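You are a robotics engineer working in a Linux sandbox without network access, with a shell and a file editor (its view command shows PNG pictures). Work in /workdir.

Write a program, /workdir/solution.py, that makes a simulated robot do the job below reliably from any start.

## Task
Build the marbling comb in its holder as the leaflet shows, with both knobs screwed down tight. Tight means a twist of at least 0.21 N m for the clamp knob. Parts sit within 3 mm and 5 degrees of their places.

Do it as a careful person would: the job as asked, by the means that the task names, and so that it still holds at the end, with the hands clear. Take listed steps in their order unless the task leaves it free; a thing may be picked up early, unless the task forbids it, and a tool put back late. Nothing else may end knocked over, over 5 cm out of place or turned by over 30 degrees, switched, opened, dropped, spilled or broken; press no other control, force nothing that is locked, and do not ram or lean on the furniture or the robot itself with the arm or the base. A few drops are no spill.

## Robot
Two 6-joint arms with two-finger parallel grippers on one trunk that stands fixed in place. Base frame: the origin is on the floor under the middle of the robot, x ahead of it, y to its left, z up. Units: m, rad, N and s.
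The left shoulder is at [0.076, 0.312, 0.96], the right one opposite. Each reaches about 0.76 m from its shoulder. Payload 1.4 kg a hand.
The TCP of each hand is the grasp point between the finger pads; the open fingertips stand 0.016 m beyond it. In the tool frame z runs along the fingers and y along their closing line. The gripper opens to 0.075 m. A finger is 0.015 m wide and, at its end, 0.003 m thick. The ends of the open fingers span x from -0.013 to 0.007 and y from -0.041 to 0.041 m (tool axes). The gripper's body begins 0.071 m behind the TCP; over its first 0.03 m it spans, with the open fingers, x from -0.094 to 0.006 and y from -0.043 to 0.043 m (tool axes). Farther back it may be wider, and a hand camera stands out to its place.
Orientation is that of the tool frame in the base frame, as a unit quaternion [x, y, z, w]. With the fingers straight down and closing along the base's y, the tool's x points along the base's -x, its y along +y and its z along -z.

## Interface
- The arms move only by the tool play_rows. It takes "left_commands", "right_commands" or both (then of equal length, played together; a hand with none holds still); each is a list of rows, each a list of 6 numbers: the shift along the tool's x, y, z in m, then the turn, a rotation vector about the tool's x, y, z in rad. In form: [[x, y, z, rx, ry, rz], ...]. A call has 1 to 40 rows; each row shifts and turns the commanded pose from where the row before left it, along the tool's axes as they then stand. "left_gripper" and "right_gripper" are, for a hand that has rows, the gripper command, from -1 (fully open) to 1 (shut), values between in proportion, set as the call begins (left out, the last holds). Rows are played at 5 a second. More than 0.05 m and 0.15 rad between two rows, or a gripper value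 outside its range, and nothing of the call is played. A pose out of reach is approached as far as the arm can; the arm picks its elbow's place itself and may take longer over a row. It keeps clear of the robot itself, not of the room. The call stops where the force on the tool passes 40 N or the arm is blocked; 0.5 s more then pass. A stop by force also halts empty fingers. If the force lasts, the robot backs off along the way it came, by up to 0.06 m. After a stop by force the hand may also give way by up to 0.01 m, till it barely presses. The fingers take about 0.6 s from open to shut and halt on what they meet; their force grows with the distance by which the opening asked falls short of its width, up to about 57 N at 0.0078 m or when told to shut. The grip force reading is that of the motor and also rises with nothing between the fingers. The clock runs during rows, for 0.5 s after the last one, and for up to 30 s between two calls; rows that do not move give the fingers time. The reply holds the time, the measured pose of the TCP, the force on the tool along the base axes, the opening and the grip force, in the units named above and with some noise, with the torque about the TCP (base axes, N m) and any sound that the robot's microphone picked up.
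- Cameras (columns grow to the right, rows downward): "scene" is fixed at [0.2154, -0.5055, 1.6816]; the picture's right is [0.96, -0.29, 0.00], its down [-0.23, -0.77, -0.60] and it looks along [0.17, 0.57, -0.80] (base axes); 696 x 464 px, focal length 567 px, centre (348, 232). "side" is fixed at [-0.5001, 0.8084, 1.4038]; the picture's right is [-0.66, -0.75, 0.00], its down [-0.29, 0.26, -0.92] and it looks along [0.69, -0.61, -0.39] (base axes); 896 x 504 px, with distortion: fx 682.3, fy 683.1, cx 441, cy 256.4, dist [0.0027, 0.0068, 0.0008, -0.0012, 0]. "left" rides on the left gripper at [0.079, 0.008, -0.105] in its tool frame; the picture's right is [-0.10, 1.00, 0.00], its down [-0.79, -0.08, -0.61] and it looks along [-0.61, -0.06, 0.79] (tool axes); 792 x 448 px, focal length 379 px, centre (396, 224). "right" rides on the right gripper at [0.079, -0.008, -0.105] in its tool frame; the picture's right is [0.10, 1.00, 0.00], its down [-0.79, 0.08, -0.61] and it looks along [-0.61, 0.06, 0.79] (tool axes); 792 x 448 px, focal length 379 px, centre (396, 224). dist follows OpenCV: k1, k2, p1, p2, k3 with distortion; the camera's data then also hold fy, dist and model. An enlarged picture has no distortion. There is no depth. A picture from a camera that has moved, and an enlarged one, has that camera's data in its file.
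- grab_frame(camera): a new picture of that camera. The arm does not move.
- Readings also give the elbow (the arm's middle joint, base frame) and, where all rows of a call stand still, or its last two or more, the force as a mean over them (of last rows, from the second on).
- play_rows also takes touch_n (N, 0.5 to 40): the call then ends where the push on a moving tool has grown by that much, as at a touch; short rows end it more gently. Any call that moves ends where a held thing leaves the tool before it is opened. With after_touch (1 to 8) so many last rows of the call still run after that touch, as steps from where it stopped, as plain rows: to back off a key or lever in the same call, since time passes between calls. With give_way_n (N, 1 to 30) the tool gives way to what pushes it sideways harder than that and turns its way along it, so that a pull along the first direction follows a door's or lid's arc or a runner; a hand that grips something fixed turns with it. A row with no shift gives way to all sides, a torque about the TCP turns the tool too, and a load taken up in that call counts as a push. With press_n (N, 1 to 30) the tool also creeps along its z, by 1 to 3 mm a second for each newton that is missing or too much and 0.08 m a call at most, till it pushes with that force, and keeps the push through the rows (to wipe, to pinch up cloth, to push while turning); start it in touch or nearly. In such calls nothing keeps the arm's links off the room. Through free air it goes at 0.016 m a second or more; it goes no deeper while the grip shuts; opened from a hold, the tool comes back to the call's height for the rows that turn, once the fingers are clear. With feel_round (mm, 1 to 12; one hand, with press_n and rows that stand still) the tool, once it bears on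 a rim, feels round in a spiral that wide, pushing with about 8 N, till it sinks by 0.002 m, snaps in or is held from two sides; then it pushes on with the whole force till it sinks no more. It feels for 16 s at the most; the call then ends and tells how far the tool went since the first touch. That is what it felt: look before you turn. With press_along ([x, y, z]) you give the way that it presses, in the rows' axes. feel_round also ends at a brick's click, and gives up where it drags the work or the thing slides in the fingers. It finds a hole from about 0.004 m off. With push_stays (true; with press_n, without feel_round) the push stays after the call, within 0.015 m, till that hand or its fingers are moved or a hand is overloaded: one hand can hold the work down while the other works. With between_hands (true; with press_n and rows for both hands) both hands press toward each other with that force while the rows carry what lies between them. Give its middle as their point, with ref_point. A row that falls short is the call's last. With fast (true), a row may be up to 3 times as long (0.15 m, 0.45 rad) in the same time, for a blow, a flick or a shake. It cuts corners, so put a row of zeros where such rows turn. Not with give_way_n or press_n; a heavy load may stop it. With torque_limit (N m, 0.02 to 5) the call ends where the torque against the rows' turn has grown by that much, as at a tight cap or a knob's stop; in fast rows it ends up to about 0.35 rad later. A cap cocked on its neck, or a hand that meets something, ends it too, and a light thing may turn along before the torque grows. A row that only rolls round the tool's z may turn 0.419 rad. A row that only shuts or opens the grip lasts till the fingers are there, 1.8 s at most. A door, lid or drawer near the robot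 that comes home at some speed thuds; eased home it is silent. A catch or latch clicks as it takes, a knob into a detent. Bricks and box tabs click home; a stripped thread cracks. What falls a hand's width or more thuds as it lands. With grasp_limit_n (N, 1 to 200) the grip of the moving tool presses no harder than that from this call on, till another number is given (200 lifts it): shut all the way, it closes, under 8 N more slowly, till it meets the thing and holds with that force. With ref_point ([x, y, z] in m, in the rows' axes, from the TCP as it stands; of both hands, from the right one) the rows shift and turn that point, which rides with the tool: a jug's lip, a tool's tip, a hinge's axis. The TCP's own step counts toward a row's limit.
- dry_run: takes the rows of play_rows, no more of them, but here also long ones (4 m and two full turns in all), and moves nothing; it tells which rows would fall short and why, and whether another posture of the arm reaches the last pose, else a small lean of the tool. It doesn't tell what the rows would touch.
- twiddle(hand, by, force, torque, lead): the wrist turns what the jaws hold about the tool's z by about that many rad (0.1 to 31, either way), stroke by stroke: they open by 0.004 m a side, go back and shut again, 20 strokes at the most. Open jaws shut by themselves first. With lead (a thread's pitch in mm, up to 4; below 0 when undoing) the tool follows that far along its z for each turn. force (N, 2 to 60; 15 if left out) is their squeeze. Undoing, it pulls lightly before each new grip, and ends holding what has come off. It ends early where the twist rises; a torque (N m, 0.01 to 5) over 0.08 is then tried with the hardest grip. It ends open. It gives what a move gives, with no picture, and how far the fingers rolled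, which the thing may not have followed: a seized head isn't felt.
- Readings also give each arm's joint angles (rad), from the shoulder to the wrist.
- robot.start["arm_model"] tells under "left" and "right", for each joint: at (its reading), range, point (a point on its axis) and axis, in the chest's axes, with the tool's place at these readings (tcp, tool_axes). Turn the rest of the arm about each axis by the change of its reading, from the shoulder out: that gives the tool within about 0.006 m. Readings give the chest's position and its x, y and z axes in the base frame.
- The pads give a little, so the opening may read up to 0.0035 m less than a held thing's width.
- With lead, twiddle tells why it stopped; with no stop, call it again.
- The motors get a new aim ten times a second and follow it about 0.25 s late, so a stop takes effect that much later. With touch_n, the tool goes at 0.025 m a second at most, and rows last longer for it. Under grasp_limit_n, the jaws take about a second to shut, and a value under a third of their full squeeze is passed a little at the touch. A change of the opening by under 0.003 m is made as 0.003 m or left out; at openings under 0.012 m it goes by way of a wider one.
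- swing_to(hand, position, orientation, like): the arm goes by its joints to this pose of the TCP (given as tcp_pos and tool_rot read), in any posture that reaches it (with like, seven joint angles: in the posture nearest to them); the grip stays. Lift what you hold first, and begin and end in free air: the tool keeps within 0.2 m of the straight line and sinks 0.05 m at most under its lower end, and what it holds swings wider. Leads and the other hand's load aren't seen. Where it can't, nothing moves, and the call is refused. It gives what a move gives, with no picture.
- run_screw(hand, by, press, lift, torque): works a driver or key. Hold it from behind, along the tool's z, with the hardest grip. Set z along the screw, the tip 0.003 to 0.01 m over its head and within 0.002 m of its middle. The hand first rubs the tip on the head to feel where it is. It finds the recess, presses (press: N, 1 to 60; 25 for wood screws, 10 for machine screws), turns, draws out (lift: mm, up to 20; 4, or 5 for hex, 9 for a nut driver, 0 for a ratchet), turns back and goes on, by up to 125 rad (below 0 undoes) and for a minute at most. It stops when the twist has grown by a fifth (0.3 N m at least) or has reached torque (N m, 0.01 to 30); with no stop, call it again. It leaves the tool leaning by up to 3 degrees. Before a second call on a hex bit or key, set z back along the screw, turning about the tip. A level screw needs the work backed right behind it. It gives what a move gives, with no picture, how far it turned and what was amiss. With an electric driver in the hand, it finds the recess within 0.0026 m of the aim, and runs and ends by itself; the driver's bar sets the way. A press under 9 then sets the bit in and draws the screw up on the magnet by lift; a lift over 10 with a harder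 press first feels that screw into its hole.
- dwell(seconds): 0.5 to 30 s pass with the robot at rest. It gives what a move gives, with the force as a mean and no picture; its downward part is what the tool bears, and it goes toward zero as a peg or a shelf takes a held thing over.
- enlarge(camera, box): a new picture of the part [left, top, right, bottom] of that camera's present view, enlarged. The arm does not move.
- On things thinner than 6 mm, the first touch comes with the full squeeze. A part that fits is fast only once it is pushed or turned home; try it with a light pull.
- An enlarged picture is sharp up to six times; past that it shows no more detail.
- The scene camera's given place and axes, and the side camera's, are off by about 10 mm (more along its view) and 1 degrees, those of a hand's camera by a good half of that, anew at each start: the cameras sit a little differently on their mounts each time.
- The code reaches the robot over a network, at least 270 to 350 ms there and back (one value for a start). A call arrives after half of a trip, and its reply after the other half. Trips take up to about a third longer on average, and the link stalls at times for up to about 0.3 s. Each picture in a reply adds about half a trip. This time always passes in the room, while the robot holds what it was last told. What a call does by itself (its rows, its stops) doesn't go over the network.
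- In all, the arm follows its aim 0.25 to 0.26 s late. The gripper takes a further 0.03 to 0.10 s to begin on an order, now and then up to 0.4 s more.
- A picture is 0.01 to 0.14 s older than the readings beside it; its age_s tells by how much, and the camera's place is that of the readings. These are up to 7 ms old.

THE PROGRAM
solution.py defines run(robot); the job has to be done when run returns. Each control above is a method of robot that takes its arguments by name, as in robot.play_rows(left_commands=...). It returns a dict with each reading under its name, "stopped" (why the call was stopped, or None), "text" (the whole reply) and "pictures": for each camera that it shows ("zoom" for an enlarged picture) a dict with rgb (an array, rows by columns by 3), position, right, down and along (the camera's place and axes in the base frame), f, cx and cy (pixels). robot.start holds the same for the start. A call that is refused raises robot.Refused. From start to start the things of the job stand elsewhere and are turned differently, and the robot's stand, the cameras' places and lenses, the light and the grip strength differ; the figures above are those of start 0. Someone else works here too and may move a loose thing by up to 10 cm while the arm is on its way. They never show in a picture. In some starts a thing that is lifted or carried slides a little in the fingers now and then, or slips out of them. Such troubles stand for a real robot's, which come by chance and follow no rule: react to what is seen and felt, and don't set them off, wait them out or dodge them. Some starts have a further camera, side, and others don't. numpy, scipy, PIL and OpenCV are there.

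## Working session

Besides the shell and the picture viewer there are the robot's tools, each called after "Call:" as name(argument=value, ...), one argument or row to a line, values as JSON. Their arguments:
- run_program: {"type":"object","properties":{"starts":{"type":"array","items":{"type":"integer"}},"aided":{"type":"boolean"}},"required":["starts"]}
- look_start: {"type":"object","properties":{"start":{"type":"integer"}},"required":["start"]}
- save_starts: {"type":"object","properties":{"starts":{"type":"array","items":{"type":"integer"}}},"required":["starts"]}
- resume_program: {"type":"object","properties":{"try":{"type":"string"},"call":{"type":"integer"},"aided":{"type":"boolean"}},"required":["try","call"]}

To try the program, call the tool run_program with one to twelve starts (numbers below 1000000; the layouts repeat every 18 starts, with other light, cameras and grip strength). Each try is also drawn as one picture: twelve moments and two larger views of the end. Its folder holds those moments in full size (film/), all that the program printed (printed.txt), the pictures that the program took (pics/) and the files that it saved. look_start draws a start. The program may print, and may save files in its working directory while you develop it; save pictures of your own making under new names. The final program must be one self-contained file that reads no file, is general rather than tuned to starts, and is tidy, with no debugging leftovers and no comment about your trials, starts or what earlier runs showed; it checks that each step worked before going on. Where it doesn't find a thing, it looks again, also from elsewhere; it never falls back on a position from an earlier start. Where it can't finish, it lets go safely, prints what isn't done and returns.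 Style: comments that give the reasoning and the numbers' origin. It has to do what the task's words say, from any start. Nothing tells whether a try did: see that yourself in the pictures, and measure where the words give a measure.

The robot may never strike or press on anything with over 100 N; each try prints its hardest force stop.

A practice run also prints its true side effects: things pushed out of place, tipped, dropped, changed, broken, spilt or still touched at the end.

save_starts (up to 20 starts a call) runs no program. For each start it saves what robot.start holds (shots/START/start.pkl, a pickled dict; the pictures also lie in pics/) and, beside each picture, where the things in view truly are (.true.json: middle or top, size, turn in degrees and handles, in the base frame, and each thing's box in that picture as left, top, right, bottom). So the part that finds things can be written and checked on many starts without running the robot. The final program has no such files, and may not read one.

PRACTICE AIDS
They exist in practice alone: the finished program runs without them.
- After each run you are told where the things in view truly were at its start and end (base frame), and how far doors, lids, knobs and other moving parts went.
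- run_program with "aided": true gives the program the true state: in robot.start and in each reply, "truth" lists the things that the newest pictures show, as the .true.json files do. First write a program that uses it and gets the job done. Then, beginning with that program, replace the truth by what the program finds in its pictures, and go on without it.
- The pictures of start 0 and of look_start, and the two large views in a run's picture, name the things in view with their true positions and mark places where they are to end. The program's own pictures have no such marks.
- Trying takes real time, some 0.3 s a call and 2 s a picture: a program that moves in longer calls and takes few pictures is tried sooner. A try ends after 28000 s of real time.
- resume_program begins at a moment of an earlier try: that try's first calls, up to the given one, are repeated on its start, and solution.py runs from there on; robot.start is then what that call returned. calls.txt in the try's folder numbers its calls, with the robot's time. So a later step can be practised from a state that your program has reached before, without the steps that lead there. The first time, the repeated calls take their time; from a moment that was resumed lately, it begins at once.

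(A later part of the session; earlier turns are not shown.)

```bash
cd /workdir; cat src/55_raking.py; sed -n 1,210p src/60_building.py
```

```text
# ---------------------------------------------------------------- raking
# No grip reaches a part that lies behind the holder or more than about 0.64 m from an arm. The clamp bar does,
# held by the end of its handle and hung upright from a level hand. Its lower end is called the blade here; the
# blade's frame has its origin in the middle of the near lower edge, x pointing away from the hand and z up.

BLADE = grid((0, CLAMP_THICKNESS), np.linspace(-22, 22, 7), (0, 30, 60, 90)) * MM
Stroke = collections.namedtuple("Stroke", "score tool travel lift end")  # end: where the part should then be


def hung(holds):
    """The tool's pose in the blade's frame, with the end of the bar that is on the camera's side downward."""
    upright = np.array([[0, 0, -1], [1, 0, 0], [0, -1, 0]]) @ about(2, np.pi * (holds.R[0, 1] < 0))
    return Pose(STRIP_END * MM * UP, upright) @ holds.inv


def girth(shape):
    return 16 * MM if shape is KNOB else shape.head + MM


class Fetcher(Handler):
    """Gets parts into a hand from wherever they lie."""

    def toil(self, thing, arms):
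        """A function that tells how far a part would have to be raked from given points for one of the arms to take it easily."""
        xs, ys = np.arange(0.3, 0.9, 0.01), np.arange(-0.62, 0.62, 0.01)
        cells = grid(xs, ys, [self.table + 4 * MM])
        free = np.min([other.distance(cells) for other in self.things([thing])], 0)
        free = np.minimum(free, TABLE_SIDE - 0.04 - np.abs((self.holder.pose.inv @ cells)[:, 1]))
        toil = np.full(len(cells), 9.0)
        for arm in arms:
            out = (cells - arm.base)[:, :2]
            due = np.flatnonzero((norm(out) < 0.6) & (free > 0.03) & (norm(cells - thing.pose.p) < 0.4))
            tools = Pose(cells[due] + 0.014 * UP, hand_turn(bearing(out[due]), 40 * DEG))
            due = due[self.clearance(arm, tools, 0.04, [thing]) > 3 * MM]
            toil[due] = np.minimum(toil[due], 2 * (norm(out[due]) - 0.45).clip(0))  # the nearer, the more grips there are
        toll = 0.01 * np.interp(free - girth(thing.shape), (-0.012, 0, 0.015), (20, 2.5, 1))
        toil, toll = (v.reshape(len(xs), -1) for v in (toil, toll))
        for _ in range(60):
            straight, slanting = (cv2.erode(toil, cv2.getStructuringElement(kind, (3, 3))) for kind in (cv2.MORPH_CROSS, cv2.MORPH_RECT))
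            toil = np.minimum(toil, np.minimum(straight + toll, slanting + 1.41 * toll))
        return lambda points: map_coordinates(toil, (points[:, :2] - [xs[0], ys[0]]).T / 0.01, order=1, mode="nearest")

    def stroke(self, arm, holds, thing, toil, count=40000):
        """The best of many random strokes, with either face of the blade, or None."""
        low, high = (5, 13) if thing.shape is KNOB else (4, 7)  # mm: the blade must meet a head about its middle
        yaw, slant, lean, roll, aside, height, gap, length = RANDOM.uniform(
            [-2, -0.35, -0.2, -0.16, -0.012, low * MM, 0.008, 0.015], [2, 0.35, 0.1, 0.16, 0.012, high * MM, 0.04, 0.09], (count, 8)).T
        pushing = RANDOM.random(count) < 0.25
        way = about(2, yaw + slant + np.pi * ~pushing)[..., 0]
        lead = (girth(thing.shape) + gap) / np.cos(slant)
        touch = np.r_[thing.pose.p[:2], self.table] - way * lead[:, None] + np.outer(height, UP)
        blades = level(touch, yaw) @ Pose(R=about(1, lean) @ about(0, roll)) @ Pose(np.c_[-CLAMP_THICKNESS * MM * pushing, aside, 0 * aside])
        travel, ends = way * (lead - girth(thing.shape) + length)[:, None], thing.pose.p + way * length[:, None]
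        tools = blades @ hung(holds)
        leeway = np.minimum(arm.leeway(tools), arm.leeway(tools + travel))
        # Any stroke has some worth, as it turns a part that lies awkwardly.
        worth = (toil(thing.pose.p[None]) - toil(ends) + 0.01).clip(0) * (leeway / 0.15).clip(0, 1)
        worth *= 1 - 1.5 * slant ** 2 - 1500 * aside ** 2 - 6 * roll ** 2 - 2 * lean ** 2
        due = np.argsort(-worth)[:4000]
        due = due[worth[due] > 0]
        points, others = blades[due] @ BLADE, [other for other in self.things([thing]) if other.shape is not CLAMP]
        others = [other for other in others if other.distance(thing.pose.p[None])[0] < 0.16]
        gaps = np.minimum(points[..., 2].min(-1) - self.table + MM, thing.distance(points).min(-1) - 2 * MM)
        for share in (0, 0.25, 0.5, 0.75, 1):
            on = np.flatnonzero(gaps > 3 * MM)
            path = np.r_[thing.pose.p[:2], self.table + 4 * MM] + share * (ends[due[on]] - thing.pose.p)
            for other in others:
                gaps[on] = np.minimum(gaps[on], other.distance(points[on] + share * travel[due[on], None]).min(-1))
                closest = min(girth(thing.shape) + 2 * MM, other.distance(np.r_[thing.pose.p[:2], self.table + 4 * MM][None])[0] - MM)
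                gaps[on] *= other.distance(path) > closest
        worth = worth[due] * ((gaps - 3 * MM) / (4 * MM)).clip(0, 1)
        load, without = Thing(CLAMP, holds), [thing] + [other for other in self.loose if other.shape is CLAMP]
        order = np.argsort(-worth)[:min(500, np.sum(worth > 0))]
        for share in (0, 1):
            order = order[self.clearance(arm, tools[due[order]] + share * travel[due[order]], HANDLE_WIDTH * MM, without) > 3 * MM]
        for best in order[:30]:
            tool, lifts = tools[due[best]], np.array([0.035, 0.06, 0.09, 0.125])
            along = tool + np.outer((0, 0.5, 1), travel[due[best]])
            if self.clearance(arm, along, HANDLE_WIDTH * MM, without, load).min() > 2 * MM:
                # It comes straight down, and goes straight up again, from where it is well clear of all.
                above = along[::2][None] + lifts[:, None, None] * UP
                gaps = np.array([self.clearance(arm, poses, HANDLE_WIDTH * MM, without, load).min() for poses in above])
                gaps = np.minimum(gaps, 0.018) * (arm.leeway(above).min(-1) > 0.02) * np.cumprod(gaps > 2 * MM)
                if gaps.max() > 0:
                    return Stroke(worth[best], tool, travel[due[best]], lifts[gaps.argmax()], ends[due[best]])
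        return None

    def raking(self, thing, toil):
        """For each arm and grip on the clamp bar: how well it rakes a part. The longer the bar hangs, the better."""
        grips, scores, worths = GRIPS[CLAMP], self.movable(self.find(CLAMP)), {}
        for arm, score in zip(self.arms.values(), scores):
            for k in np.flatnonzero(score):
                tool = hung(grips.poses[k])
                kind = arm, round(tool.p[2] / 0.02), round(tool.R[2, 2], 1)
                if kind not in worths:
                    stroke = tool.p[2] > 0.16 and self.stroke(arm, grips.poses[k], thing, toil, 15000)
                    worths[kind] = min(1, 10 * stroke.score) * (tool.p[2] / 0.23) ** 2 if stroke else 0
                score[k] *= worths[kind]
        return scores

    def rake(self, thing, onward):
        """Rakes a part, stroke by stroke, until it can be taken well."""
        toil = self.toil(thing, [arm for arm, scores in zip(self.arms.values(), onward) if scores.any()])
        arm = self.fetch(self.find(CLAMP), self.raking(thing, toil))
        for _ in range(10):
            stroke = self.stroke(arm, arm.load.pose, thing, toil)
            if stroke is None:
                break
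            blade = hung(arm.load.pose).inv.p
            note("STROKE", arm.side, round(stroke.score, 3), (self.holder.pose.inv @ stroke.tool @ blade / MM + 71 * UP).round(), (stroke.travel / MM).round(), round(bearing(stroke.tool.R[:, 2]) / DEG), stroke.lift)  # DEV
            self.go(arm, stroke.tool + stroke.lift * UP, hold=1)
            self.descend(arm, stroke.tool, blade, 2 * MM)
            arm.shift(stroke.travel, pace=0.15, hold=2, touch_n=10)
            note("raked", ((arm.pose @ blade - stroke.tool @ blade - stroke.travel) / MM).round(1))  # DEV
            arm.shift(-5 * MM * unit(stroke.travel), hold=1)
            arm.rise(stroke.lift, pace=0.3)
            arm.check_load()
            thing.pose = thing.pose + (stroke.end - thing.pose.p) / 2
            self.inspect(arm, thing, arm.pose, arm.opening, norm(stroke.end - thing.pose.p) + 0.02)
            plan = self.plan(thing, onward)
            if plan and plan.score > 0.3:
                break
        self.put_away(arm)

    def fetch(self, thing, onward):
        """Gets a part into a hand, in a way that `onward` scores well. Returns the arm."""
        may_rake = thing.shape in LYING and any(other.shape is CLAMP for other in self.loose)
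        for _ in range(6):
            plan = self.plan(thing, onward)
            if plan:
                self.inspect(plan.arm, thing, plan.tool, plan.width + PLAY)
            else:
                self.inspect(self.nearest(thing), thing)
            plan = self.plan(thing, onward)
            if may_rake and not (plan and plan.score > 0.15):
                may_rake = False
                self.rake(thing, onward)
                continue
            if plan is None:
                raise Trouble(f"a {thing.shape.name} is out of reach")
            note("PLAN", thing.shape.name, plan.arm.side, round(plan.score, 2), plan.grip.inv.p / MM, (turn_vector(plan.grip.R) / DEG).round(), plan.stop and plan.stop.p)  # DEV
            self.take(thing, plan)
            if plan.stop is None:
                return plan.arm
            thing = self.set_down(plan.arm, plan.stop)
        raise Trouble(f"a {thing.shape.name} does not stay as it is set down")


# ---------------------------------------------------------------- fitting the parts

RELEASE = 11 * MM  # a pin or peg is let go this far above its seat, where the fingers are well clear of the bar
CORK_TOP = HEAD + CORK_THICKNESS
CLAMP_TOP = CORK_TOP + CLAMP_THICKNESS
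# Each part's place in the pin bar's frame, in the leaflet's order, each row from right to left.
PLACES = ([(shape, (x, y, HEAD / 2)) for shape, holes in ((THICK, THICK_HOLES), (THIN, THIN_HOLES), (PEG, PEG_HOLES)) for x, y, _ in holes]
          + [(CORK, (0, 0, CORK_TOP)), (CLAMP, (0, 0, CLAMP_TOP))] + [(KNOB, (0, s * STUD_Y, CLAMP_TOP + 12)) for s in (-1, 1)])
HOME = 2.2 * MM  # a part may stand this high over its place: the 3 mm allowed, less the error of measuring it
FLAT = np.pi / 4  # from one flat of a knob to the next
TIGHT = 0.45  # N m
KNOB_OPENING = 42 * MM  # wide enough to swing round a knob's corners
LIGHT_GRIP, FIRM_GRIP = 10, 35  # N


def tops(shape):
    """The points of a part by which it is judged to be home, and pressed there."""
    return grid([0], (-110, 110), [0]) * MM if shape in THICKNESS else HEAD / 2 * MM * UP[None]


class Builder(Fetcher):
    """Fits the parts. The soft joints make each small move half a millimetre wrong, so all fits end by touch.

    A place is a thing at the pose where it belongs; it is in `fitted` once the part is there.
    """

    def fetch_for(self, place, goals, lift):
        """Gets the small part that is due, from the right, into a hand. Returns the arm and the best of the goal poses."""
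        parts = sorted((thing for thing in self.loose if thing.shape is place.shape), key=lambda thing: thing.pose.p[1])
        onward = self.fitting(self.find(place.shape), goals, lift)
        parts = [part for part in parts if part.pose.p[1] < parts[0].pose.p[1] + 0.15]
        arm = self.fetch(max(parts, key=lambda part: (self.plan(part, onward, 0) or [0])[0]), onward)
        score, tools = self.rate(arm, arm.load.pose[None], goals, 1.0, np.array([arm.width + PLAY - 2 * MM]), lift)
        if score[0] == 0:
            raise Trouble(f"a {place.shape.name} sits badly in the fingers")
        return arm, tools[0] @ arm.load.pose

    def sight_bar(self, views, bar, point, others):
        """The pin bar's pose as the views show it round a point, with the heads that sit in it."""
        heads = [Rod(t.shape.head / MM, (0, HEAD - 0.8), (self.holder.pose.inv @ t.pose.p)[:2] / MM, step=1.5)
                 for t in self.fitted if t.shape in (THICK, THIN, PEG)]
        strips = [t.at(bar @ self.holder.pose.inv @ t.pose) for t in self.fitted if t.shape in THICKNESS]
        comb = Thing(Shape("comb", BAR.solids + heads), bar)
        fit = locate(views, comb, [1.5 * MM] * 3 + [0.2 * DEG] * 3, others + strips, point, tries=5)
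        note("bar", round(fit.share, 2), fit.count, ((fit.pose @ (bar.inv @ point) - point) / MM).round(1), (fit.pose.minus(bar)[3:] / DEG).round(1))  # DEV
        for view in views:  # DEV
            keep(view, *others, Thing(BAR, fit.pose))  # DEV
        return fit.pose if fit.share > 0.65 and fit.count >= 20 else bar

    def sight_part(self, arm, bar, spread):
        """Measures the held pin, peg or knob and the bar under it in one picture. Returns the bar's pose."""
        arm.check_load()
        tip = arm.load.shape.tip
        view = arm.look(arm.held().pose @ (0.6 * tip), 0.15)
        held = arm.held()
        for doubt in (spread, 2.5, 5):  # it may have slid in the fingers
            fit = locate([view], held, doubt * in_own_axes(held.pose, [1.3, 0.8, 1.3, 0.8, 2.5, 0]), [Thing(BAR, bar + -2.5 * MM * UP)], by_colour=False)
            note("in hand", round(fit.share, 2), fit.count, (turn_vector((held.pose.inv @ fit.pose).R) / DEG).round(1), "tip", ((held.pose.inv @ fit.pose @ tip - tip) / MM).round(1))  # DEV
            if fit.share > 0.76:
                arm.load.pose, held.pose = arm.pose.inv @ fit.pose, fit.pose
                return self.sight_bar([view], bar, held.pose @ tip, [held])
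        keep(view, held.at(fit.pose))  # DEV
        raise Trouble(f"a {held.shape.name} is not in the hand as it should be")

    def sight_strip(self, arm, bar, spread):
        """Measures the held strip and the bar under it with the other hand's camera. Returns the bar's pose."""
        arm.check_load()
        views = self.stud_views(self.other(arm))
        held, hand = arm.held(), Thing(HAND, arm.pose)
        for doubt in (spread, 3, 5):
            fit = locate(views, held, doubt * in_own_axes(held.pose, [1.5, 1.5, 0.7, 0.4, 0.7, 0.7]), [hand], by_colour=False, tries=6)
            note("in hand", round(fit.share, 2), fit.count, ((held.pose.inv @ fit.pose).minus(Pose()) / UNITS).round(1))  # DEV
            if fit.share > 0.72:
                arm.load.pose, held.pose = arm.pose.inv @ fit.pose, fit.pose
                break
        return self.sight_bar(views, bar, bar.p, [held, hand])

    def stud_views(self, arm):
        return [arm.look(stud - 0.012 * UP, 0.17) for stud in self.holder.pose @ STUD_TOPS]

    def sight_seat(self, place, views, bar):
        """The pose of a part that is in its place or up to 15 mm over it, or None if the views do not show it there.

        It is measured against the bar in the same views, as the joints' play shifts both by up to 4 mm.
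        """
        shape, back = place.shape, self.holder.pose.inv
        shift = self.sight_bar(views, bar, place.pose.p, [place.at(bar @ back @ place.pose)]) @ back
        others = [thing.at(shift @ thing.pose) for thing in [self.holder] + self.fitted if thing is not place]
        seat = shift @ place.pose
        spins, spread = ((0, FLAT / 2), [0.7, 0.7, 2, 1, 1, 6]) if shape is KNOB else ((0,), [0.7, 0.7, 2, 1.5, 1, 0.3])
        guesses = [seat @ level(rise * MM * UP, spin) for rise in (0, 5, 10, 15) for spin in spins]
        fit = best_of(views, place, guesses, spread, others, by_colour=False)
        colour = shape in (THICK, THIN, PEG) and colour_match(views[0], seat, shape.patches[:1])
        note("seated", shape.name, round(fit.share, 2), fit.count, round(colour, 2), (fit.pose.minus(seat) / UNITS).round(1))  # DEV
        for view in views:  # DEV
            keep(view, place.at(fit.pose))  # DEV
        return shift.inv @ fit.pose if fit.share > 0.7 else place.pose if colour > 0.4 else None

    def confirm(self, place, views, bar):
        """Checks that a part which has been let go is down in its place."""
        seen = self.sight_seat(place, views, bar)
        if seen is None or (seen @ tops(place.shape) - place.pose @ tops(place.shape))[:, 2].max() > HOME:
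            raise Trouble(f"a {place.shape.name} does not seem to sit in its place")

    # ------------------------------------------------------------ pins and pegs

    def insert(self, place):
        """Sets a pin or peg into its hole in the bar."""
        if place in self.fitted:
            return
        bar, length = self.holder.pose, norm(place.shape.tip) - HEAD / 2 * MM
        hole = bar.inv @ place.pose.p * [1, 1, 0]
        arm, goal = self.fetch_for(place, level(place.pose.p + RELEASE * UP, HEADINGS), length - 5 * MM)
        pin = arm.load

        def tool(height):  # with the tip that far over the hole
            return bar @ level(hole + height * UP - pin.shape.tip, goal.yaw - bar.yaw) @ pin.pose.inv

        def tip():
            return bar.inv @ arm.held().pose @ pin.shape.tip - hole

        self.go(arm, tool(8 * MM), hold=2)
        for _ in range(5):
            bar = self.sight_part(arm, bar, 1)
            for _ in range(3):
                arm.settle(tool(2.5 * MM), pin.pose @ pin.shape.tip, (0.5 * MM, 1.5 * MM), 5)
                bar = self.sight_part(arm, bar, 0.7)
                note("off", (tip() / MM).round(1))  # DEV
                if norm(tip()[:2]) < 0.7 * MM:
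                    break
            arm.line(arm.aim_for(tool(-8 * MM)), pace=0.07, hold=1)
            note("in", (tip() / MM).round(1))  # DEV
            if -4.5 * MM < tip()[2] < -2.5 * MM:  # the point rubs on the rim
                arm.line(arm.aim + -4 * MM * UP, pace=0.07, hold=1)
            for _ in range(3):
                if tip()[2] < -4.5 * MM:
                    break
                # The tip stands on the bar, which tells its range from the camera. Draw it across the hole.
                bar = self.sight_part(arm, bar, 1)
                sight = bar.inv @ (arm.pose @ arm.mount.p) - hole - tip()
                miss = tip() - sight * np.clip(tip()[2] / sight[2], -0.02, 0.02)
                arm.line(arm.aim + bar.R @ (-(miss + 1.5 * MM * unit(miss)) * [1, 1, 0]), pace=0.02, hold=2)
                note("drawn", (miss / MM).round(1), (tip() / MM).round(1))  # DEV
            if tip()[2] < -4.5 * MM:
                bar = self.sight_part(arm, bar, 1)  # the pin may as well have tipped in the fingers
                note("seen", (tip() / MM).round(1))  # DEV
                if tip()[2] < -3 * MM and norm(tip()[:2]) < 3 * MM:
                    break
            arm.line(arm.command(tool(7 * MM)), pace=0.2, hold=2)
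        else:
            raise Trouble(f"a {pin.shape.name} does not enter its hole")
        arm.line(arm.aim_for(tool(RELEASE - length)), pace=0.15, hold=1, touch_n=15)
        note("down", (tip() / MM).round(1))  # DEV
        self.let_go(arm, 0.025)
        self.confirm(place, [arm.look(place.pose.p, 0.13)], bar)
        self.fitted.append(place)

    # ------------------------------------------------------------ strips

    def lower_over(self, arm, studs, over, depth, sight):
        """Lowers the held part over studs till they are `depth` deep in it.

        `over` is its pose in the bar's frame with the underside level with their tops; `sight` measures it and the bar.
        Returns the bar's pose as last seen.
        """
        part, bar, holes = arm.load, self.holder.pose, over.inv @ studs
        turns = np.arange(1, 40) * np.pi / 4
        spiral = 3.3 * MM * np.sin(turns / 10)[:, None] * about(2, turns)[..., 0]  # out and back in, five times round

        def tool(height):
            return bar @ (over + height * UP) @ part.pose.inv

        def offsets():
            return bar.inv @ arm.held().pose @ holes - studs

        for _ in range(5):
            bar = sight(arm, bar, 1.5)
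            for _ in range(3):
                arm.settle(tool(3 * MM), part.pose @ holes.mean(0), (0.5 * MM, 1.5 * MM), 4)
                bar = sight(arm, bar, 0.7)
                note("off", (offsets() / MM).round(1).tolist())  # DEV
                if norm(offsets()[:, :2]).max() < 0.8 * MM:
                    break
            arm.line(arm.aim_for(tool(-9 * MM)), pace=0.07, hold=1)
            for rub in range(3):
                if rub:
                    arm.play(arm.aim + spiral, hold=1)
                bar = sight(arm, bar, 1)
                note("on", rub, (offsets() / MM).round(1).tolist(), arm.force)  # DEV
                if offsets()[:, 2].max() < -depth and norm(offsets()[:, :2]).max() < 3 * MM:
                    return bar
            arm.line(arm.command(tool(8 * MM)), pace=0.2, hold=2)
        raise Trouble(f"a {part.shape.name} does not go over its stud")

    def fetch_strip(self, strip, goal):
        """Gets a strip into a hand that can bring it to the goal. Returns the arm.

        No arm reaches the holder with a hand that points down, as it must to take a strip off the rack.
        So the other hand takes it over, by its faces.
        """
        edges, faces = GRIPS[strip.shape], FACE_GRIPS[strip.shape]
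        scores = {}
        for giver in self.arms.values():  # the taker's camera must point away from the giver, not to block its view
            fit = faces.fit * (SIDE[giver.side] * faces.poses.R[:, 1, 2] < 0)
            scores[giver] = self.rate(self.other(giver), faces.poses, goal[None], fit[:, None], faces.width + PLAY, 0.015, [strip])[0]

        def pairs(giver, holds):
            return scores[giver] * (SIDE[giver.side] * (holds.inv.p[..., 1, None] - faces.poses.inv.p[:, 1]) > HANDS_APART)
```

```bash
cd /workdir; sed -n 211,450p src/60_building.py; cat src/90_run.py; cat build.py
```

```text
        onward = np.array([pairs(arm, edges.poses).max(1) * edges.firm for arm in scores])
        if strip.shape is CORK and (self.plan(strip, onward, 0) or [0])[0] < 0.15:  # the clamp bar lies too close to it
            self.put_away(self.fetch(self.find(CLAMP), self.movable(self.find(CLAMP))))
        giver = self.fetch(strip, onward)
        best = pairs(giver, giver.load.pose).argmax()
        note("face", faces.poses.inv.p[best] / MM, round(bearing(faces.poses.inv.R[best][:, 2]) / DEG), faces.poses.inv.R[best][2, 1].round(), scores[giver][best].round(2))  # DEV
        return self.hand_over(giver, faces.poses[best], faces.width[best])

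    def lay(self, place):
        """Lays a strip over the studs, while the other hand's camera watches."""
        if place in self.fitted:
            return
        bar, over = self.holder.pose, Pose((STUD_HEIGHT * MM + THICKNESS[place.shape]) * UP)
        arm = self.fetch_strip(self.find(place.shape), bar @ over + -7 * MM * UP)
        helper = self.other(arm)
        self.go(arm, bar @ over @ arm.load.pose.inv + 10 * MM * UP, pace=0.6, hold=2)
        self.at_work.add(helper)
        points = bar @ (STUD_TOPS[:, None] + np.array([(-4, 0, -15), (0, 0, 25), (-22, 40, 25), (22, -40, 25)]) * MM).reshape(-1, 3)
        self.go(helper, self.viewpoint(helper, points, 0.0), 0.0, hold=2)
        bar = self.lower_over(arm, STUD_TOPS, over, 3 * MM, self.sight_strip)
        # The strip rides down on the lower finger, and the arm springs up by some 4 mm when rid of the clamp bar.
        arm.play([], arm.width + (24 if place.shape is CLAMP else 16) * MM, hold=4)
        arm.load = None
        arm.line(arm.aim @ Pose(-0.055 * UP), pace=0.3, hold=1)
        self.confirm(place, self.stud_views(helper), bar)
        self.fitted.append(place)
        self.park(helper)

    # ------------------------------------------------------------ knobs

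    def bring_knobs_near(self):
        """Sets far knobs down within easy reach, while the clamp bar is still there to rake them."""
        for knob in [thing for thing in self.loose if thing.shape is KNOB]:
            onward = self.movable(knob)
            if norm((knob.pose.p - self.nearest(knob).base)[:2]) > 0.56 or (self.plan(knob, onward, 0) or [0])[0] < 0.5:
                self.put_away(self.fetch(knob, onward))

    def screw_on(self, place):
        """Sets a knob on its stud, over which it drops by 6 mm before its thread bites, and screws it down."""
        stud = STUD_TOPS[norm(self.holder.pose @ STUD_TOPS - place.pose.p).argmin()]
        if place not in self.fitted:
            arm, goal = self.fetch_for(place, level(self.holder.pose @ (stud - KNOB.tip - 5 * MM * UP), HEADINGS), 0.015)
            self.go(arm, (goal + 13 * MM * UP) @ arm.load.pose.inv, hold=2)
            self.lower_over(arm, stud[None], self.holder.pose.inv @ goal + 5 * MM * UP, 4 * MM, self.sight_part)
            self.let_go(arm)
            self.fitted.append(place)
            checkpoint(self, f"on{int(stud[1] > 0)}")  # DEV
        self.tighten(place)

    def turning_room(self, place):
        """The arm and grip with which a hand swings farthest round a knob on its stud, and its least and greatest heading."""
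        options = []
        for arm, tilt in itertools.product(self.arms.values(), np.arange(35, 81, 5) * DEG):
            grip = Pose(7 * MM * UP, hand_turn(0, tilt).T) @ Pose(-3 * MM * UP)  # a little high, for the fingers to clear the clamp bar
            headings = bearing(place.pose.p - arm.base) + np.arange(-100, 101, 5) * DEG
            tools = level(place.pose.p, headings) @ grip.inv
            free = np.minimum(arm.leeway(tools + -2 * MM * UP), arm.leeway(tools + 18 * MM * UP)) > 0.07
            free[free] = self.clearance(arm, tools[free], KNOB_OPENING, [place]) > 2 * MM
            for run in np.split(np.arange(len(free)), np.flatnonzero(np.diff(free)) + 1):
                first, last = headings[run[[0, -1]]]
                if free[run[0]] and last - first > FLAT:
                    flats = int((last - first - 0.01) / FLAT)
                    spare = (last - first - flats * FLAT) / 2
                    worth = flats + min(spare, 0.1) - 0.3 * abs(tilt - 45 * DEG)
                    options.append((worth, arm, grip, first + 0.7 * spare, last - 0.7 * spare))
        if not options:
            raise Trouble("no hand can turn a knob")
        return max(options, key=lambda option: option[0])[1:]

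    def sight_knob(self, arm, place):
        """A knob's pose on its stud, as high and as turned as a hand's camera shows it."""
        view = arm.look(place.pose.p, 0.15)
        guesses = [place.pose @ level(rise * MM * UP, spin) for rise in (1, 5) for spin in (0, FLAT / 2)]
        fit = best_of([view], place, guesses, [1.5, 1.5, 1.5, 1, 1, 6], self.things([place]), by_colour=False)
        note("knob", round(fit.share, 2), fit.count, ((fit.pose.p - place.pose.p) / MM).round(1), round(wrap(fit.pose.yaw, FLAT) / DEG, 1))  # DEV
        keep(view, place.at(fit.pose))  # DEV
        if fit.share < 0.7:
            raise Trouble("a knob is not seen on its stud")
        return level(np.r_[place.pose.p[:2], fit.pose.p[2]], fit.pose.yaw)

    def tighten(self, place):
        """Screws a knob down. The hand is tilted, so it can't roll: it swings round the stud, stroke by stroke."""
        arm, grip, least, most = self.turning_room(place)
        note("ROOM", arm.side, round(np.arccos(-grip.R[2, 2]) / DEG), round(least / DEG), round(most / DEG))  # DEV

        def tool(heading):
            return level(knob.p, heading) @ grip.inv

        def arc(first, last, drop=0.0):
            return [arm.command(tool(heading) + -drop * UP) for heading in np.linspace(first, last, int(abs(last - first) / 0.13) + 2)]

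        def heading():
            return (arm.pose @ grip).yaw

        knob = place.pose + 18 * MM * UP
        self.go(arm, tool((least + most) / 2), KNOB_OPENING, hold=2)
        knob = self.sight_knob(arm, place)
        for stroke in range(60):
            first = most - (most - knob.yaw) % FLAT
            arm.play([arm.aim] * 3 + arc(heading(), first), KNOB_OPENING, hold=2)
            arm.find_aim()
            if stroke % 6 == 5:
                knob = self.sight_knob(arm, place)
            arm.settle(tool(first), grip.p, (1.5 * MM, 2 * MM), 2)
            self.grasp(arm, KNOB, 0.031, LIGHT_GRIP)
            stopped = arm.play(arc(first, least, 1.5 * MM), hold=2, torque_limit=0.12)
            note("stroke", stroke, round((first - heading()) / DEG, 1), round((heading() - least) / DEG, 1), round(arm.opening / MM, 1), arm.force, arm.torque, stopped)  # DEV
            if stopped or arm.torque[2] > 0.15 or heading() - least > 4 * DEG:
                checkpoint(self, f"snug{int(knob.p[1] > self.holder.pose.p[1])}")  # DEV
                arm.play([], 0.0, hold=3, grasp_limit_n=FIRM_GRIP)
                aim = heading()
                while aim > least and arm.torque[2] < TIGHT:
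                    aim -= 1.5 * DEG
                    arm.play([arm.command(tool(aim))], hold=3)
                    note("twist", round((first - heading()) / DEG, 1), round((heading() - aim) / DEG, 1), round(arm.opening / MM, 1), arm.force, arm.torque)  # DEV
                if arm.torque[2] >= TIGHT and OVER[0] and knob.p[1] > self.holder.pose.p[1]:  # DEV
                    for _ in range(16):  # DEV
                        aim -= 1.5 * DEG; arm.play([arm.command(tool(aim))], hold=3)  # DEV
                        note("over", round((first - heading()) / DEG, 1), round((heading() - aim) / DEG, 1), round(arm.opening / MM, 1), arm.force, arm.torque)  # DEV
                        if arm.torque[2] > OVER[0] or aim < least - 5 * DEG: break  # DEV
                    break  # DEV
                if arm.torque[2] >= TIGHT:
                    break
            knob = level(knob.p, heading())
        else:
            raise Trouble("a knob does not come tight")
        arm.play([arm.command(tool(heading()))], hold=2)
        arm.play([], KNOB_OPENING, hold=3)
        arm.rise(0.03, hold=2)
        self.confirm(place, [arm.look(place.pose.p, 0.15)], self.holder.pose)

    # ------------------------------------------------------------ when a step has not worked

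    def press(self, point, depth):
        """Presses a point down with the tips of the closed fingers."""
        arm = min(self.arms.values(), key=lambda arm: norm(point - arm.base))
        heading, tilt = grid(np.arange(-40, 41, 20), np.arange(20, 71, 10)).T * DEG
        tools = Pose(point + 4 * MM * UP, hand_turn(bearing(point - arm.base) + heading, tilt)) @ Pose(np.array([-6, 0, -15]) * MM)
        score = self.reach(arm, tools, 0.03) * self.room(arm, tools, np.zeros(len(tilt)), 0.03) * (1 - 0.2 * tilt)
        tool = tools[score.argmax()]
        self.go(arm, tool + HOVER, 0.0, hold=1)
        self.descend(arm, tool)
        arm.shift(-(depth + 0.012) * UP, pace=0.2, hold=1, touch_n=8)
        arm.line(arm.command(tool + HOVER), pace=0.4)

    def review(self, place):
        """Looks whether a part has got to its place after all, and presses it home if it stands high."""
        self.fitted, points = [thing for thing in self.fitted if thing is not place], tops(place.shape)
        for _ in range(3):
            seen = self.sight_seat(place, [self.view_of(self.nearest(place), place)], self.holder.pose)
            if seen is None:
                return
            heights = (seen @ points - place.pose @ points)[:, 2]
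            if place.shape is KNOB or heights.max() < HOME:
                self.fitted.append(place)
                return
            self.press((seen @ points)[heights.argmax()], heights.max())
        raise Trouble(f"a {place.shape.name} does not go home")

    def empty_hands(self):
        """Draws the hands up from where they are and sets down what they hold."""
        for arm in sorted(self.at_work, key=lambda arm: arm.load is not None):
            with contextlib.suppress(Trouble):
                arm.check_load()
            if not arm.load and arm.reply[arm.side + "_grip_force"] > 3:
                arm.play([], arm.opening + PLAY, hold=3)
            arm.rise(0.055, pace=0.3, hold=1)
            if arm.load:
                self.put_away(arm)
            elif len(self.at_work) > 1:
                self.park(arm)

    def recover(self, place=None):
        """Empties the hands and finds anew where everything is."""
        spots = [(arm, arm.pose.p * [1, 1, 0] + self.table * UP) for arm in self.at_work]
        self.empty_hands()
        if place:
            self.review(place)
        if self.leaflet and place not in self.fitted:
            views = [view for arm, spot_ in spots for view in self.sweep(arm, 2, spot_)]
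            for arm in sorted(self.arms.values(), key=lambda arm: arm not in self.at_work):
                views += self.sweep(arm, 4)
            self.find_things(views)

    def persist(self, step, *place):
        """Does a step, and after a trouble looks round and does it again. Returns whether it has worked."""
        for attempt in range(6):
            try:
                if attempt:
                    self.recover(*place)
                step(*place)
                return True
            except (Trouble, ValueError) as trouble:  # the latter from a fit or a plan that has nothing to go by
                note("TROUBLE", trouble, "/".join(f"{f.name}:{f.lineno}" for f in __import__("traceback").extract_tb(trouble.__traceback__)))  # DEV
                print(f"Trouble: {trouble}.")
        return False

    # ------------------------------------------------------------ the job

    def get_ready(self):
        if not self.leaflet:
            self.find_things(self.survey())

    def build(self):
        """Builds the comb. Returns the names of the parts that are not fitted."""
        ready = self.persist(self.get_ready)
        checkpoint(self, "survey")  # DEV
        for done, (shape, at) in enumerate(PLACES):
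            if done < FIRST[0]: continue  # DEV
            note("STEP", done, shape.name, max(arm.reply["clock"] for arm in self.arms.values()), round(_time.process_time()))  # DEV
            step = self.screw_on if shape is KNOB else self.lay if shape in THICKNESS else self.insert
            if ready and shape is CORK:
                self.persist(self.bring_knobs_near)
                checkpoint(self, "near")  # DEV
            if not (ready and self.persist(step, Thing(shape, self.holder.pose @ Pose(np.array(at) * MM)))):
                note("GIVEN UP", done); print("GIVEN UP", done); self.persist(self.recover)  # DEV
                if shape not in THICKNESS: continue  # DEV
                return [shape.name for shape, _ in PLACES[done:]]
            checkpoint(self, f"done{done}")  # DEV
        return []

    def withdraw(self):
        """Leaves both hands empty and clear of the work."""
        for _ in range(3):
            with contextlib.suppress(Trouble, ValueError):
                self.empty_hands()
                for arm in list(self.at_work):
                    self.park(arm)
                return
        for arm in self.at_work:
            if arm.load:  # with no place found for it, it is lowered till it rests
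                arm.rise(self.table - arm.pose.p[2], touch_n=6)
                self.let_go(arm, 0.06)


def run(robot):
    _ONLINE[0], robot = True, Counting(robot)  # DEV
    builder = Builder(robot)
    left = builder.build()
    builder.withdraw()
    note("END", left, max(arm.reply["clock"] for arm in builder.arms.values()), round(_time.process_time()), __import__("resource").getrusage(0).ru_maxrss // 1024)  # DEV
    print("Not fitted: " + ", ".join(left) if left else "The comb is built and both knobs are tight.")
"""build.py [extra.py] -> solution.py and dev/sol.py ; build.py final -> stripped"""
import sys, glob
files=sorted(glob.glob('/workdir/src/[0-9]*.py'))
args=sys.argv[1:]
text=''.join(open(f).read() for f in files)
open('/workdir/dev/sol.py','w').write(text)
if args==['final']:
    text=''.join(l for l in text.splitlines(True) if not l.rstrip().endswith('# DEV'))
elif args==['lib']: sys.exit()
else:
    import base64,pickle
    for a in args:
        if a.endswith('.pkl'): text+=f'\nSTATE=_pickle.loads(__import__("base64").b64decode({base64.b64encode(open(a,"rb").read())!r}))\n'; print('resume at call',pickle.load(open(a,'rb'))['calls'])
        else: text+='\n'+open(a).read()
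open('/workdir/solution.py','w').write(text)
```

```bash
cd /workdir; cat src/20_vision.py
```

```text
# ---------------------------------------------------------------- pictures

class View:
    """A picture with the pose of its camera (x to the right, y down, z along the view).

    Its layers hold 255 times their values as whole numbers, as a survey's twenty views would else fill the memory.
    """

    def __init__(self, picture, pose=None, white=None):
        self.rgb, self.f = cv2.GaussianBlur(picture["rgb"].astype(np.uint16) * 255, (0, 0), 0.7), picture["f"]
        self.centre = np.array([picture["cx"], picture["cy"]]) - 0.5
        self.size = np.array(self.rgb.shape[1::-1])
        axes = np.column_stack([picture["right"], picture["down"], picture["along"]])
        self.pose = pose or Pose(picture["position"], turn(turn_vector(axes)))
        self.covered = np.zeros(self.rgb.shape[:2], bool)
        self.white = self.find_white(picture["rgb"]) if white is None else white
        self.layers = {}

    @staticmethod
    def find_white(rgb):
        """The colour of the bright, neutral surfaces: it takes out exposure and colour cast."""
        pixels = rgb[:len(rgb) * 6 // 10:4, ::4].reshape(-1, 3) + 4.0
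        neutral = np.abs(np.diff(np.log(pixels))).max(1) < 0.2
        neutral &= pixels[:, 1] > 0.5 * np.percentile(pixels[:, 1], 80)
        return np.median(pixels[neutral] if neutral.any() else pixels, 0)

    def project(self, points, poses=Pose()):
        """The pixels at which points show; those of a thing, for each of its poses."""
        local = self.pose.inv @ poses @ points
        return local[..., :2] * (self.f / np.maximum(local[..., 2:], MM)) + self.centre

    def ray(self, pixels):  # DEV
        flat = (np.asarray(pixels, float) - self.centre) / self.f  # DEV
        return np.concatenate([flat, np.ones_like(flat[..., :1])], -1) @ self.pose.R.T  # DEV
    def on_level(self, pixels, height):  # DEV
        ray = self.ray(pixels)  # DEV
        return self.pose.p + ray * (height - self.pose.p[2]) / np.minimum(ray[..., 2:], -1e-3)  # DEV
    def shows(self, pixels, margin=2):
        """Whether pixels lie in the picture and are not behind the fingers."""
        (width, height), columns, rows = self.size, (pixels[..., 0] + 0.5).astype(int), (pixels[..., 1] + 0.5).astype(int)
        inside = (np.minimum(columns, rows) >= margin) & (columns < width - margin) & (rows < height - margin)
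        return inside & ~self.covered.take((rows * width + columns) * inside)

    def layer(self, name):
        """The smoothed picture ("rgb"), the way its "edges" run, or its match with a named colour."""
        if name != "rgb" and name not in self.layers:
            rgb = self.rgb / np.float32(255)
            if name == "edges":  # doubled angles, so that blurring keeps lines and cancels speckle
                dx, dy = (cv2.Sobel(np.sqrt(rgb), -1, *order) for order in ((1, 0), (0, 1)))
                xx, yy, xy = (sum(cv2.split(v)) for v in (dx * dx, dy * dy, dx * dy))
                ways = cv2.merge([v / (xx + yy + 6) for v in (xx - yy, 2 * xy)])
                self.layers[name] = (2 * 255 * cv2.GaussianBlur(ways, (0, 0), 2.5)).astype(np.int16)
            else:
                red, green, blue = (np.log((v + 4) / float(white)) for v, white in zip(cv2.split(rgb), self.white))
                miss = sum(((v - tint) / spread) ** 2 for v, tint, spread in zip((red - green, green - blue, green), *COLOURS[name]))
                self.layers[name] = (255 * np.exp(-np.minimum(miss, 8) ** 2 / 8)).astype(np.uint8)
        return self.layers.get(name, self.rgb)

    def sample(self, name, pixels):
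        if name.startswith("not "):
            return 1 - self.sample(name[4:], pixels)
        columns, rows = (np.atleast_2d(pixels[..., k]).astype(np.float32, order="C") for k in (0, 1))
        values = cv2.remap(self.layer(name), columns, rows, cv2.INTER_LINEAR, borderMode=cv2.BORDER_REPLICATE)
        return values.reshape(pixels.shape[:-1] + values.shape[2:]) / np.float32(255)

    def brightness(self, pixels):
        return np.log(self.sample("rgb", pixels)[..., 1] + 4)


def outline(view, thing, others=()):
    """Points and tangents, in the thing's frame, of those of its edges that the view shows."""
    eye = thing.pose.inv @ view.pose.p
    points, tangents = map(np.concatenate, zip(*[edge for solid in thing.shape.solids for edge in solid.edges(eye)]))
    placed = thing.pose @ points
    seen = view.shows(view.project(placed), 3) & ~thing.hides(view.pose.p, placed, -0.3 * MM)
    for other in others:
        seen[seen] = ~other.hides(view.pose.p, placed[seen])
    return points[seen], tangents[seen]


def find_edges(view, points, tangents, reach):
    """Across each outline point: its normal, and the place and strength of up to three steps in colour."""
    pixels = view.project(points)
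    along = unit(view.project(points + 1e-4 * tangents) - pixels)
    normals = np.c_[-along[:, 1], along[:, 0]]
    steps = np.arange(-reach - 1.5, reach + 1.6, 0.5)
    scan = pixels[:, None] + steps[:, None] * normals[:, None]
    colours = sum(view.sample("rgb", scan + k * along[:, None]) for k in (-1, 0, 1)) / 3
    slope = norm(colours[:, 2:] - colours[:, :-2])
    before, here, after = slope[:, :-2], slope[:, 1:-1], slope[:, 2:]
    peak = (here >= before) & (here > after) & (here > np.maximum(2.5, 0.2 * slope.max(1, keepdims=True)))
    places = steps[2:-2] + 0.25 * (before - after) / np.minimum(before - 2 * here + after, -1e-6)
    best = np.argsort(-(peak * np.sqrt(here) * np.exp(-0.5 * (places / reach) ** 2)), 1)[:, :3]
    places, strengths = (np.take_along_axis(v, best, 1) for v in (places, here * peak))
    return normals, (pixels * normals).sum(1)[:, None] + places, strengths


Fit = collections.namedtuple("Fit", "pose share count score information")


def as_root(spread):
    return np.diag(spread) if np.ndim(spread) == 1 else spread


def track(views, thing, spread, reaches=(6, 4, 2.5), others=(), pivot=None, start=None):
    """Pulls a thing's outline onto the edges in the views, beginning at `start` or at its own pose.

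    `spread` is how far its own pose may be off (shift and turn round `pivot`, base axes; six standard
    deviations or a root of their covariance), and `reaches` how many pixels to search in each round.
    The fit tells what share and count of the outline's points then lie on an edge.
    """
    slack = max(1.0, views[0].f / 950)  # in a much enlarged picture, the models' own errors exceed a pixel
    root = as_root(spread)
    pose, stiffness = start or thing.pose, np.linalg.inv(root @ root.T)
    pivot = np.zeros(3) if pivot is None else thing.pose.inv @ pivot
    for reach in reaches:
        scans = []
        for view in views:
            points, tangents = outline(view, thing.at(pose), others)
            if len(points):
                scans.append((view, points) + find_edges(view, pose @ points, tangents @ pose.R.T, reach * slack))
        for step in range(1, 6):
            width, centre = slack * max(0.9, reach * 0.55 ** step), pose @ pivot
            drift = np.r_[centre - thing.pose @ pivot, pose.minus(thing.pose)[3:]]
            information, pull, misses = stiffness.copy(), -stiffness @ drift, [[np.inf]]
            for view, points, normals, places, strengths in scans:
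                placed = pose @ points
                local = view.pose.inv @ placed
                gaps = places - (view.project(placed) * normals).sum(1)[:, None]
                weights = np.minimum(strengths / 12, 1) / (1 + (gaps / width) ** 2) ** 2
                pick = np.arange(len(gaps)), weights.argmax(1)
                across = np.c_[normals, -(normals * local[:, :2]).sum(1) / local[:, 2]] * view.f / local[:, 2:]
                across = across @ view.pose.R.T
                J = np.c_[across, np.cross(placed - centre, across)]
                weighted = J.T * weights[pick] / width ** 2
                information += weighted @ J
                pull += weighted @ gaps[pick]
                misses.append(np.where(strengths[pick] > 0, np.abs(gaps[pick]) / slack, np.inf))
            change = np.linalg.solve(information, pull)
            pose = pose.turned(change[3:], centre) + change[:3]
    misses = np.concatenate(misses)
    score = np.mean(1 / (1 + misses ** 2)) - 0.003 * drift @ stiffness @ drift
    return Fit(pose, np.mean(misses < 1.2), np.sum(misses < 1.2), score, information)


def polish(views, thing, spread, others, pivot, start, tries=10):
    """Tracks, then tries again from shaken poses: the few edges that tell a thing's range are easily mistaken."""
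    root = as_root(spread)
    best = track(views, thing, root, (6, 4, 2.5), others, pivot, start)
    for _ in range(tries):
        shake = np.linalg.inv(best.information / 12 ** 2 + np.linalg.inv(root @ root.T))
        change = np.linalg.cholesky(shake) @ RANDOM.normal(size=6)
        start = best.pose.turned(change[3:], best.pose @ (thing.pose.inv @ pivot)) + change[:3]
        best = max(best, track(views, thing, root, (4, 2.5), others, pivot, start), key=lambda fit: fit.score)
    return best


def colour_match(view, poses, patches, unseen=0.3):
    """For a stack of poses of a thing: how well its patches show their colours."""
    total = 0
    for colour, points in patches:
        pixels = view.project(points, poses)
        total = total + np.where(view.shows(pixels), view.sample(colour, pixels), unseen).mean(-1)
    return total / len(patches)


def locate(views, thing, spread, others=(), pivot=None, by_colour=True, tries=10):
    """Finds a thing that may be too far off for tracking: by its colours, then by the run of its edges."""
    root, pivot, patches = as_root(spread), thing.pose.p if pivot is None else pivot, by_colour and thing.shape.patches

    def poses(x):
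        change = x @ root.T
        return thing.pose.turned(change[..., 3:], pivot) + change[..., :3]

    def colours(stack):
        return np.mean([colour_match(view, stack, patches) for view in views], 0) if patches else 0

    start = anneal(lambda x: colours(poses(x)), [3] * 6, rounds=3)[0] if patches else np.zeros(6)
    probes = []
    for view in views:
        points, tangents = outline(view, thing.at(poses(start)), others)
        if len(points) > 10:
            pixels = view.project(poses(start) @ points)
            along = unit(view.project(poses(start) @ (points + 1e-4 * tangents)) - pixels)
            share = np.minimum(norm(np.diff(pixels, axis=0, append=pixels[-1:])), 6) ** 2
            pick = RANDOM.choice(len(points), 160 // len(views), p=share / share.sum())
            x, y = along[pick].T
            probes.append((view, points[pick], np.c_[y * y - x * x, -2 * x * y]))

    def score(x):
        stack = poses(start + x)
        total = colours(stack) - 0.003 * norm(start + x) ** 2
        for view, points, ways in probes:
            pixels = view.project(points, stack)
            agreement = np.einsum("...i,...i", view.sample("edges", pixels), ways)
            total += (agreement.clip(0) * view.shows(pixels)).mean(-1) / len(probes)
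        return total

    change, _ = anneal(score, [1.5 if patches else 3] * 6, 1500, 8)
    return polish(views, thing, 1.5 * root, others, pivot, poses(start + change), tries)


class Scan:
    """Level maps of where a colour shows in all views at once: a thing stands out only at its own height."""

    STEP, CORNER, CELLS = 2 * MM, np.array([0.05, -0.8]), (500, 800)

    def __init__(self, views, screens):
        self.views, self.maps, self.masks = views, {}, []
        for view in views:
            mask = np.where(view.covered, 0, 255).astype(np.uint8)
            for points in screens:
                ahead = points[(view.pose.inv @ points)[:, 2] > 0.02]
                if len(ahead):
                    cv2.fillConvexPoly(mask, cv2.convexHull(view.project(ahead).round().astype(np.int32)), 0)
            self.masks.append(mask)
            view.layers.clear()

    def map(self, colour, height):
        key = colour, round(height / (4 * MM))
        if key not in self.maps:
            total, weight = np.zeros((2,) + self.CELLS, np.float32)
            rows, columns = np.indices(self.CELLS, np.float32, sparse=True)
            for view, mask in zip(self.views, self.masks):
                lens = np.array([[view.f, 0, view.centre[0]], [0, view.f, view.centre[1]], [0, 0, 1]])
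                corner = np.r_[self.CORNER, key[1] * 4 * MM] - view.pose.p
                H = lens @ view.pose.R.T @ np.column_stack([(0, self.STEP, 0), (self.STEP, 0, 0), corner])
                seen, match = (cv2.warpPerspective(image, H, self.CELLS[::-1], flags=cv2.WARP_INVERSE_MAP | cv2.INTER_LINEAR)
                               for image in (mask, view.layer(colour)))
                depth = float(H[2, 0]) * columns + (float(H[2, 1]) * rows + float(H[2, 2]))
                seen = seen * (depth > 0.05) * (0.3 / 255 / np.maximum(depth, 0.2))  # a view from 0.3 m counts as one
                total += seen * match
                weight += seen
            self.maps[key] = (total / (weight + 0.4)).astype(np.uint8).ravel()
        return self.maps[key]

    def match(self, colour, points, cells):
        """How well a colour shows at points that are shifted to each of the cells."""
        if colour.startswith("not "):
            return 1 - self.match(colour[4:], points, cells)
        shifts = (points[:, :2] / self.STEP).round().astype(int) @ [self.CELLS[1], 1]
        return sum(self.map(colour, z)[cells + shift] / 255 for shift, z in zip(shifts, points[:, 2])) / len(points)

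    def search(self, shape, rests, least, taken=()):
        """Yields (score, thing), best first, for a shape in any of the resting poses shifted over the table."""
        inner, found = np.zeros(self.CELLS, bool), []
        inner[100:-100, 100:-100] = True
        if len(shape.skin) > 500:  # large things can do with a coarser grid
            inner[::2] = inner[:, ::2] = False
        for k, rest in enumerate(rests):
            cells, score = np.flatnonzero(inner.ravel() & (self.map(shape.patches[0][0], rest.p[2]) > 0.3 * 255)), 1
            for colour, points in shape.patches:
                score = score * self.match(colour, rest @ points, cells)
                cells, score = cells[score > least], score[score > least]
            found.append(np.c_[score, np.transpose(np.divmod(cells, self.CELLS[1])), np.full(len(cells), k)])
        found = np.vstack(found)
        found = found[np.argsort(-found[:, 0])[:20000]]
        kinds = Pose([rest.p for rest in rests], [rest.R for rest in rests])[found[:, 3].astype(int)]
        poses = Pose(np.c_[self.CORNER + self.STEP * found[:, 1:3], kinds.p[:, 2]], kinds.R)
        cores = poses @ shape.patches[0][1][::len(shape.patches[0][1]) // 20 + 1]
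        free = np.ones(len(found), bool)
        while True:
            for thing in taken:  # no two things share their colour's patch
                free[free] = (thing.distance(cores[free]) < 6 * MM).mean(-1) < 0.15
            if not free.any():
                return
            taken = [Thing(shape, poses[free.argmax()])]
            yield found[free.argmax(), 0], taken[0]
```

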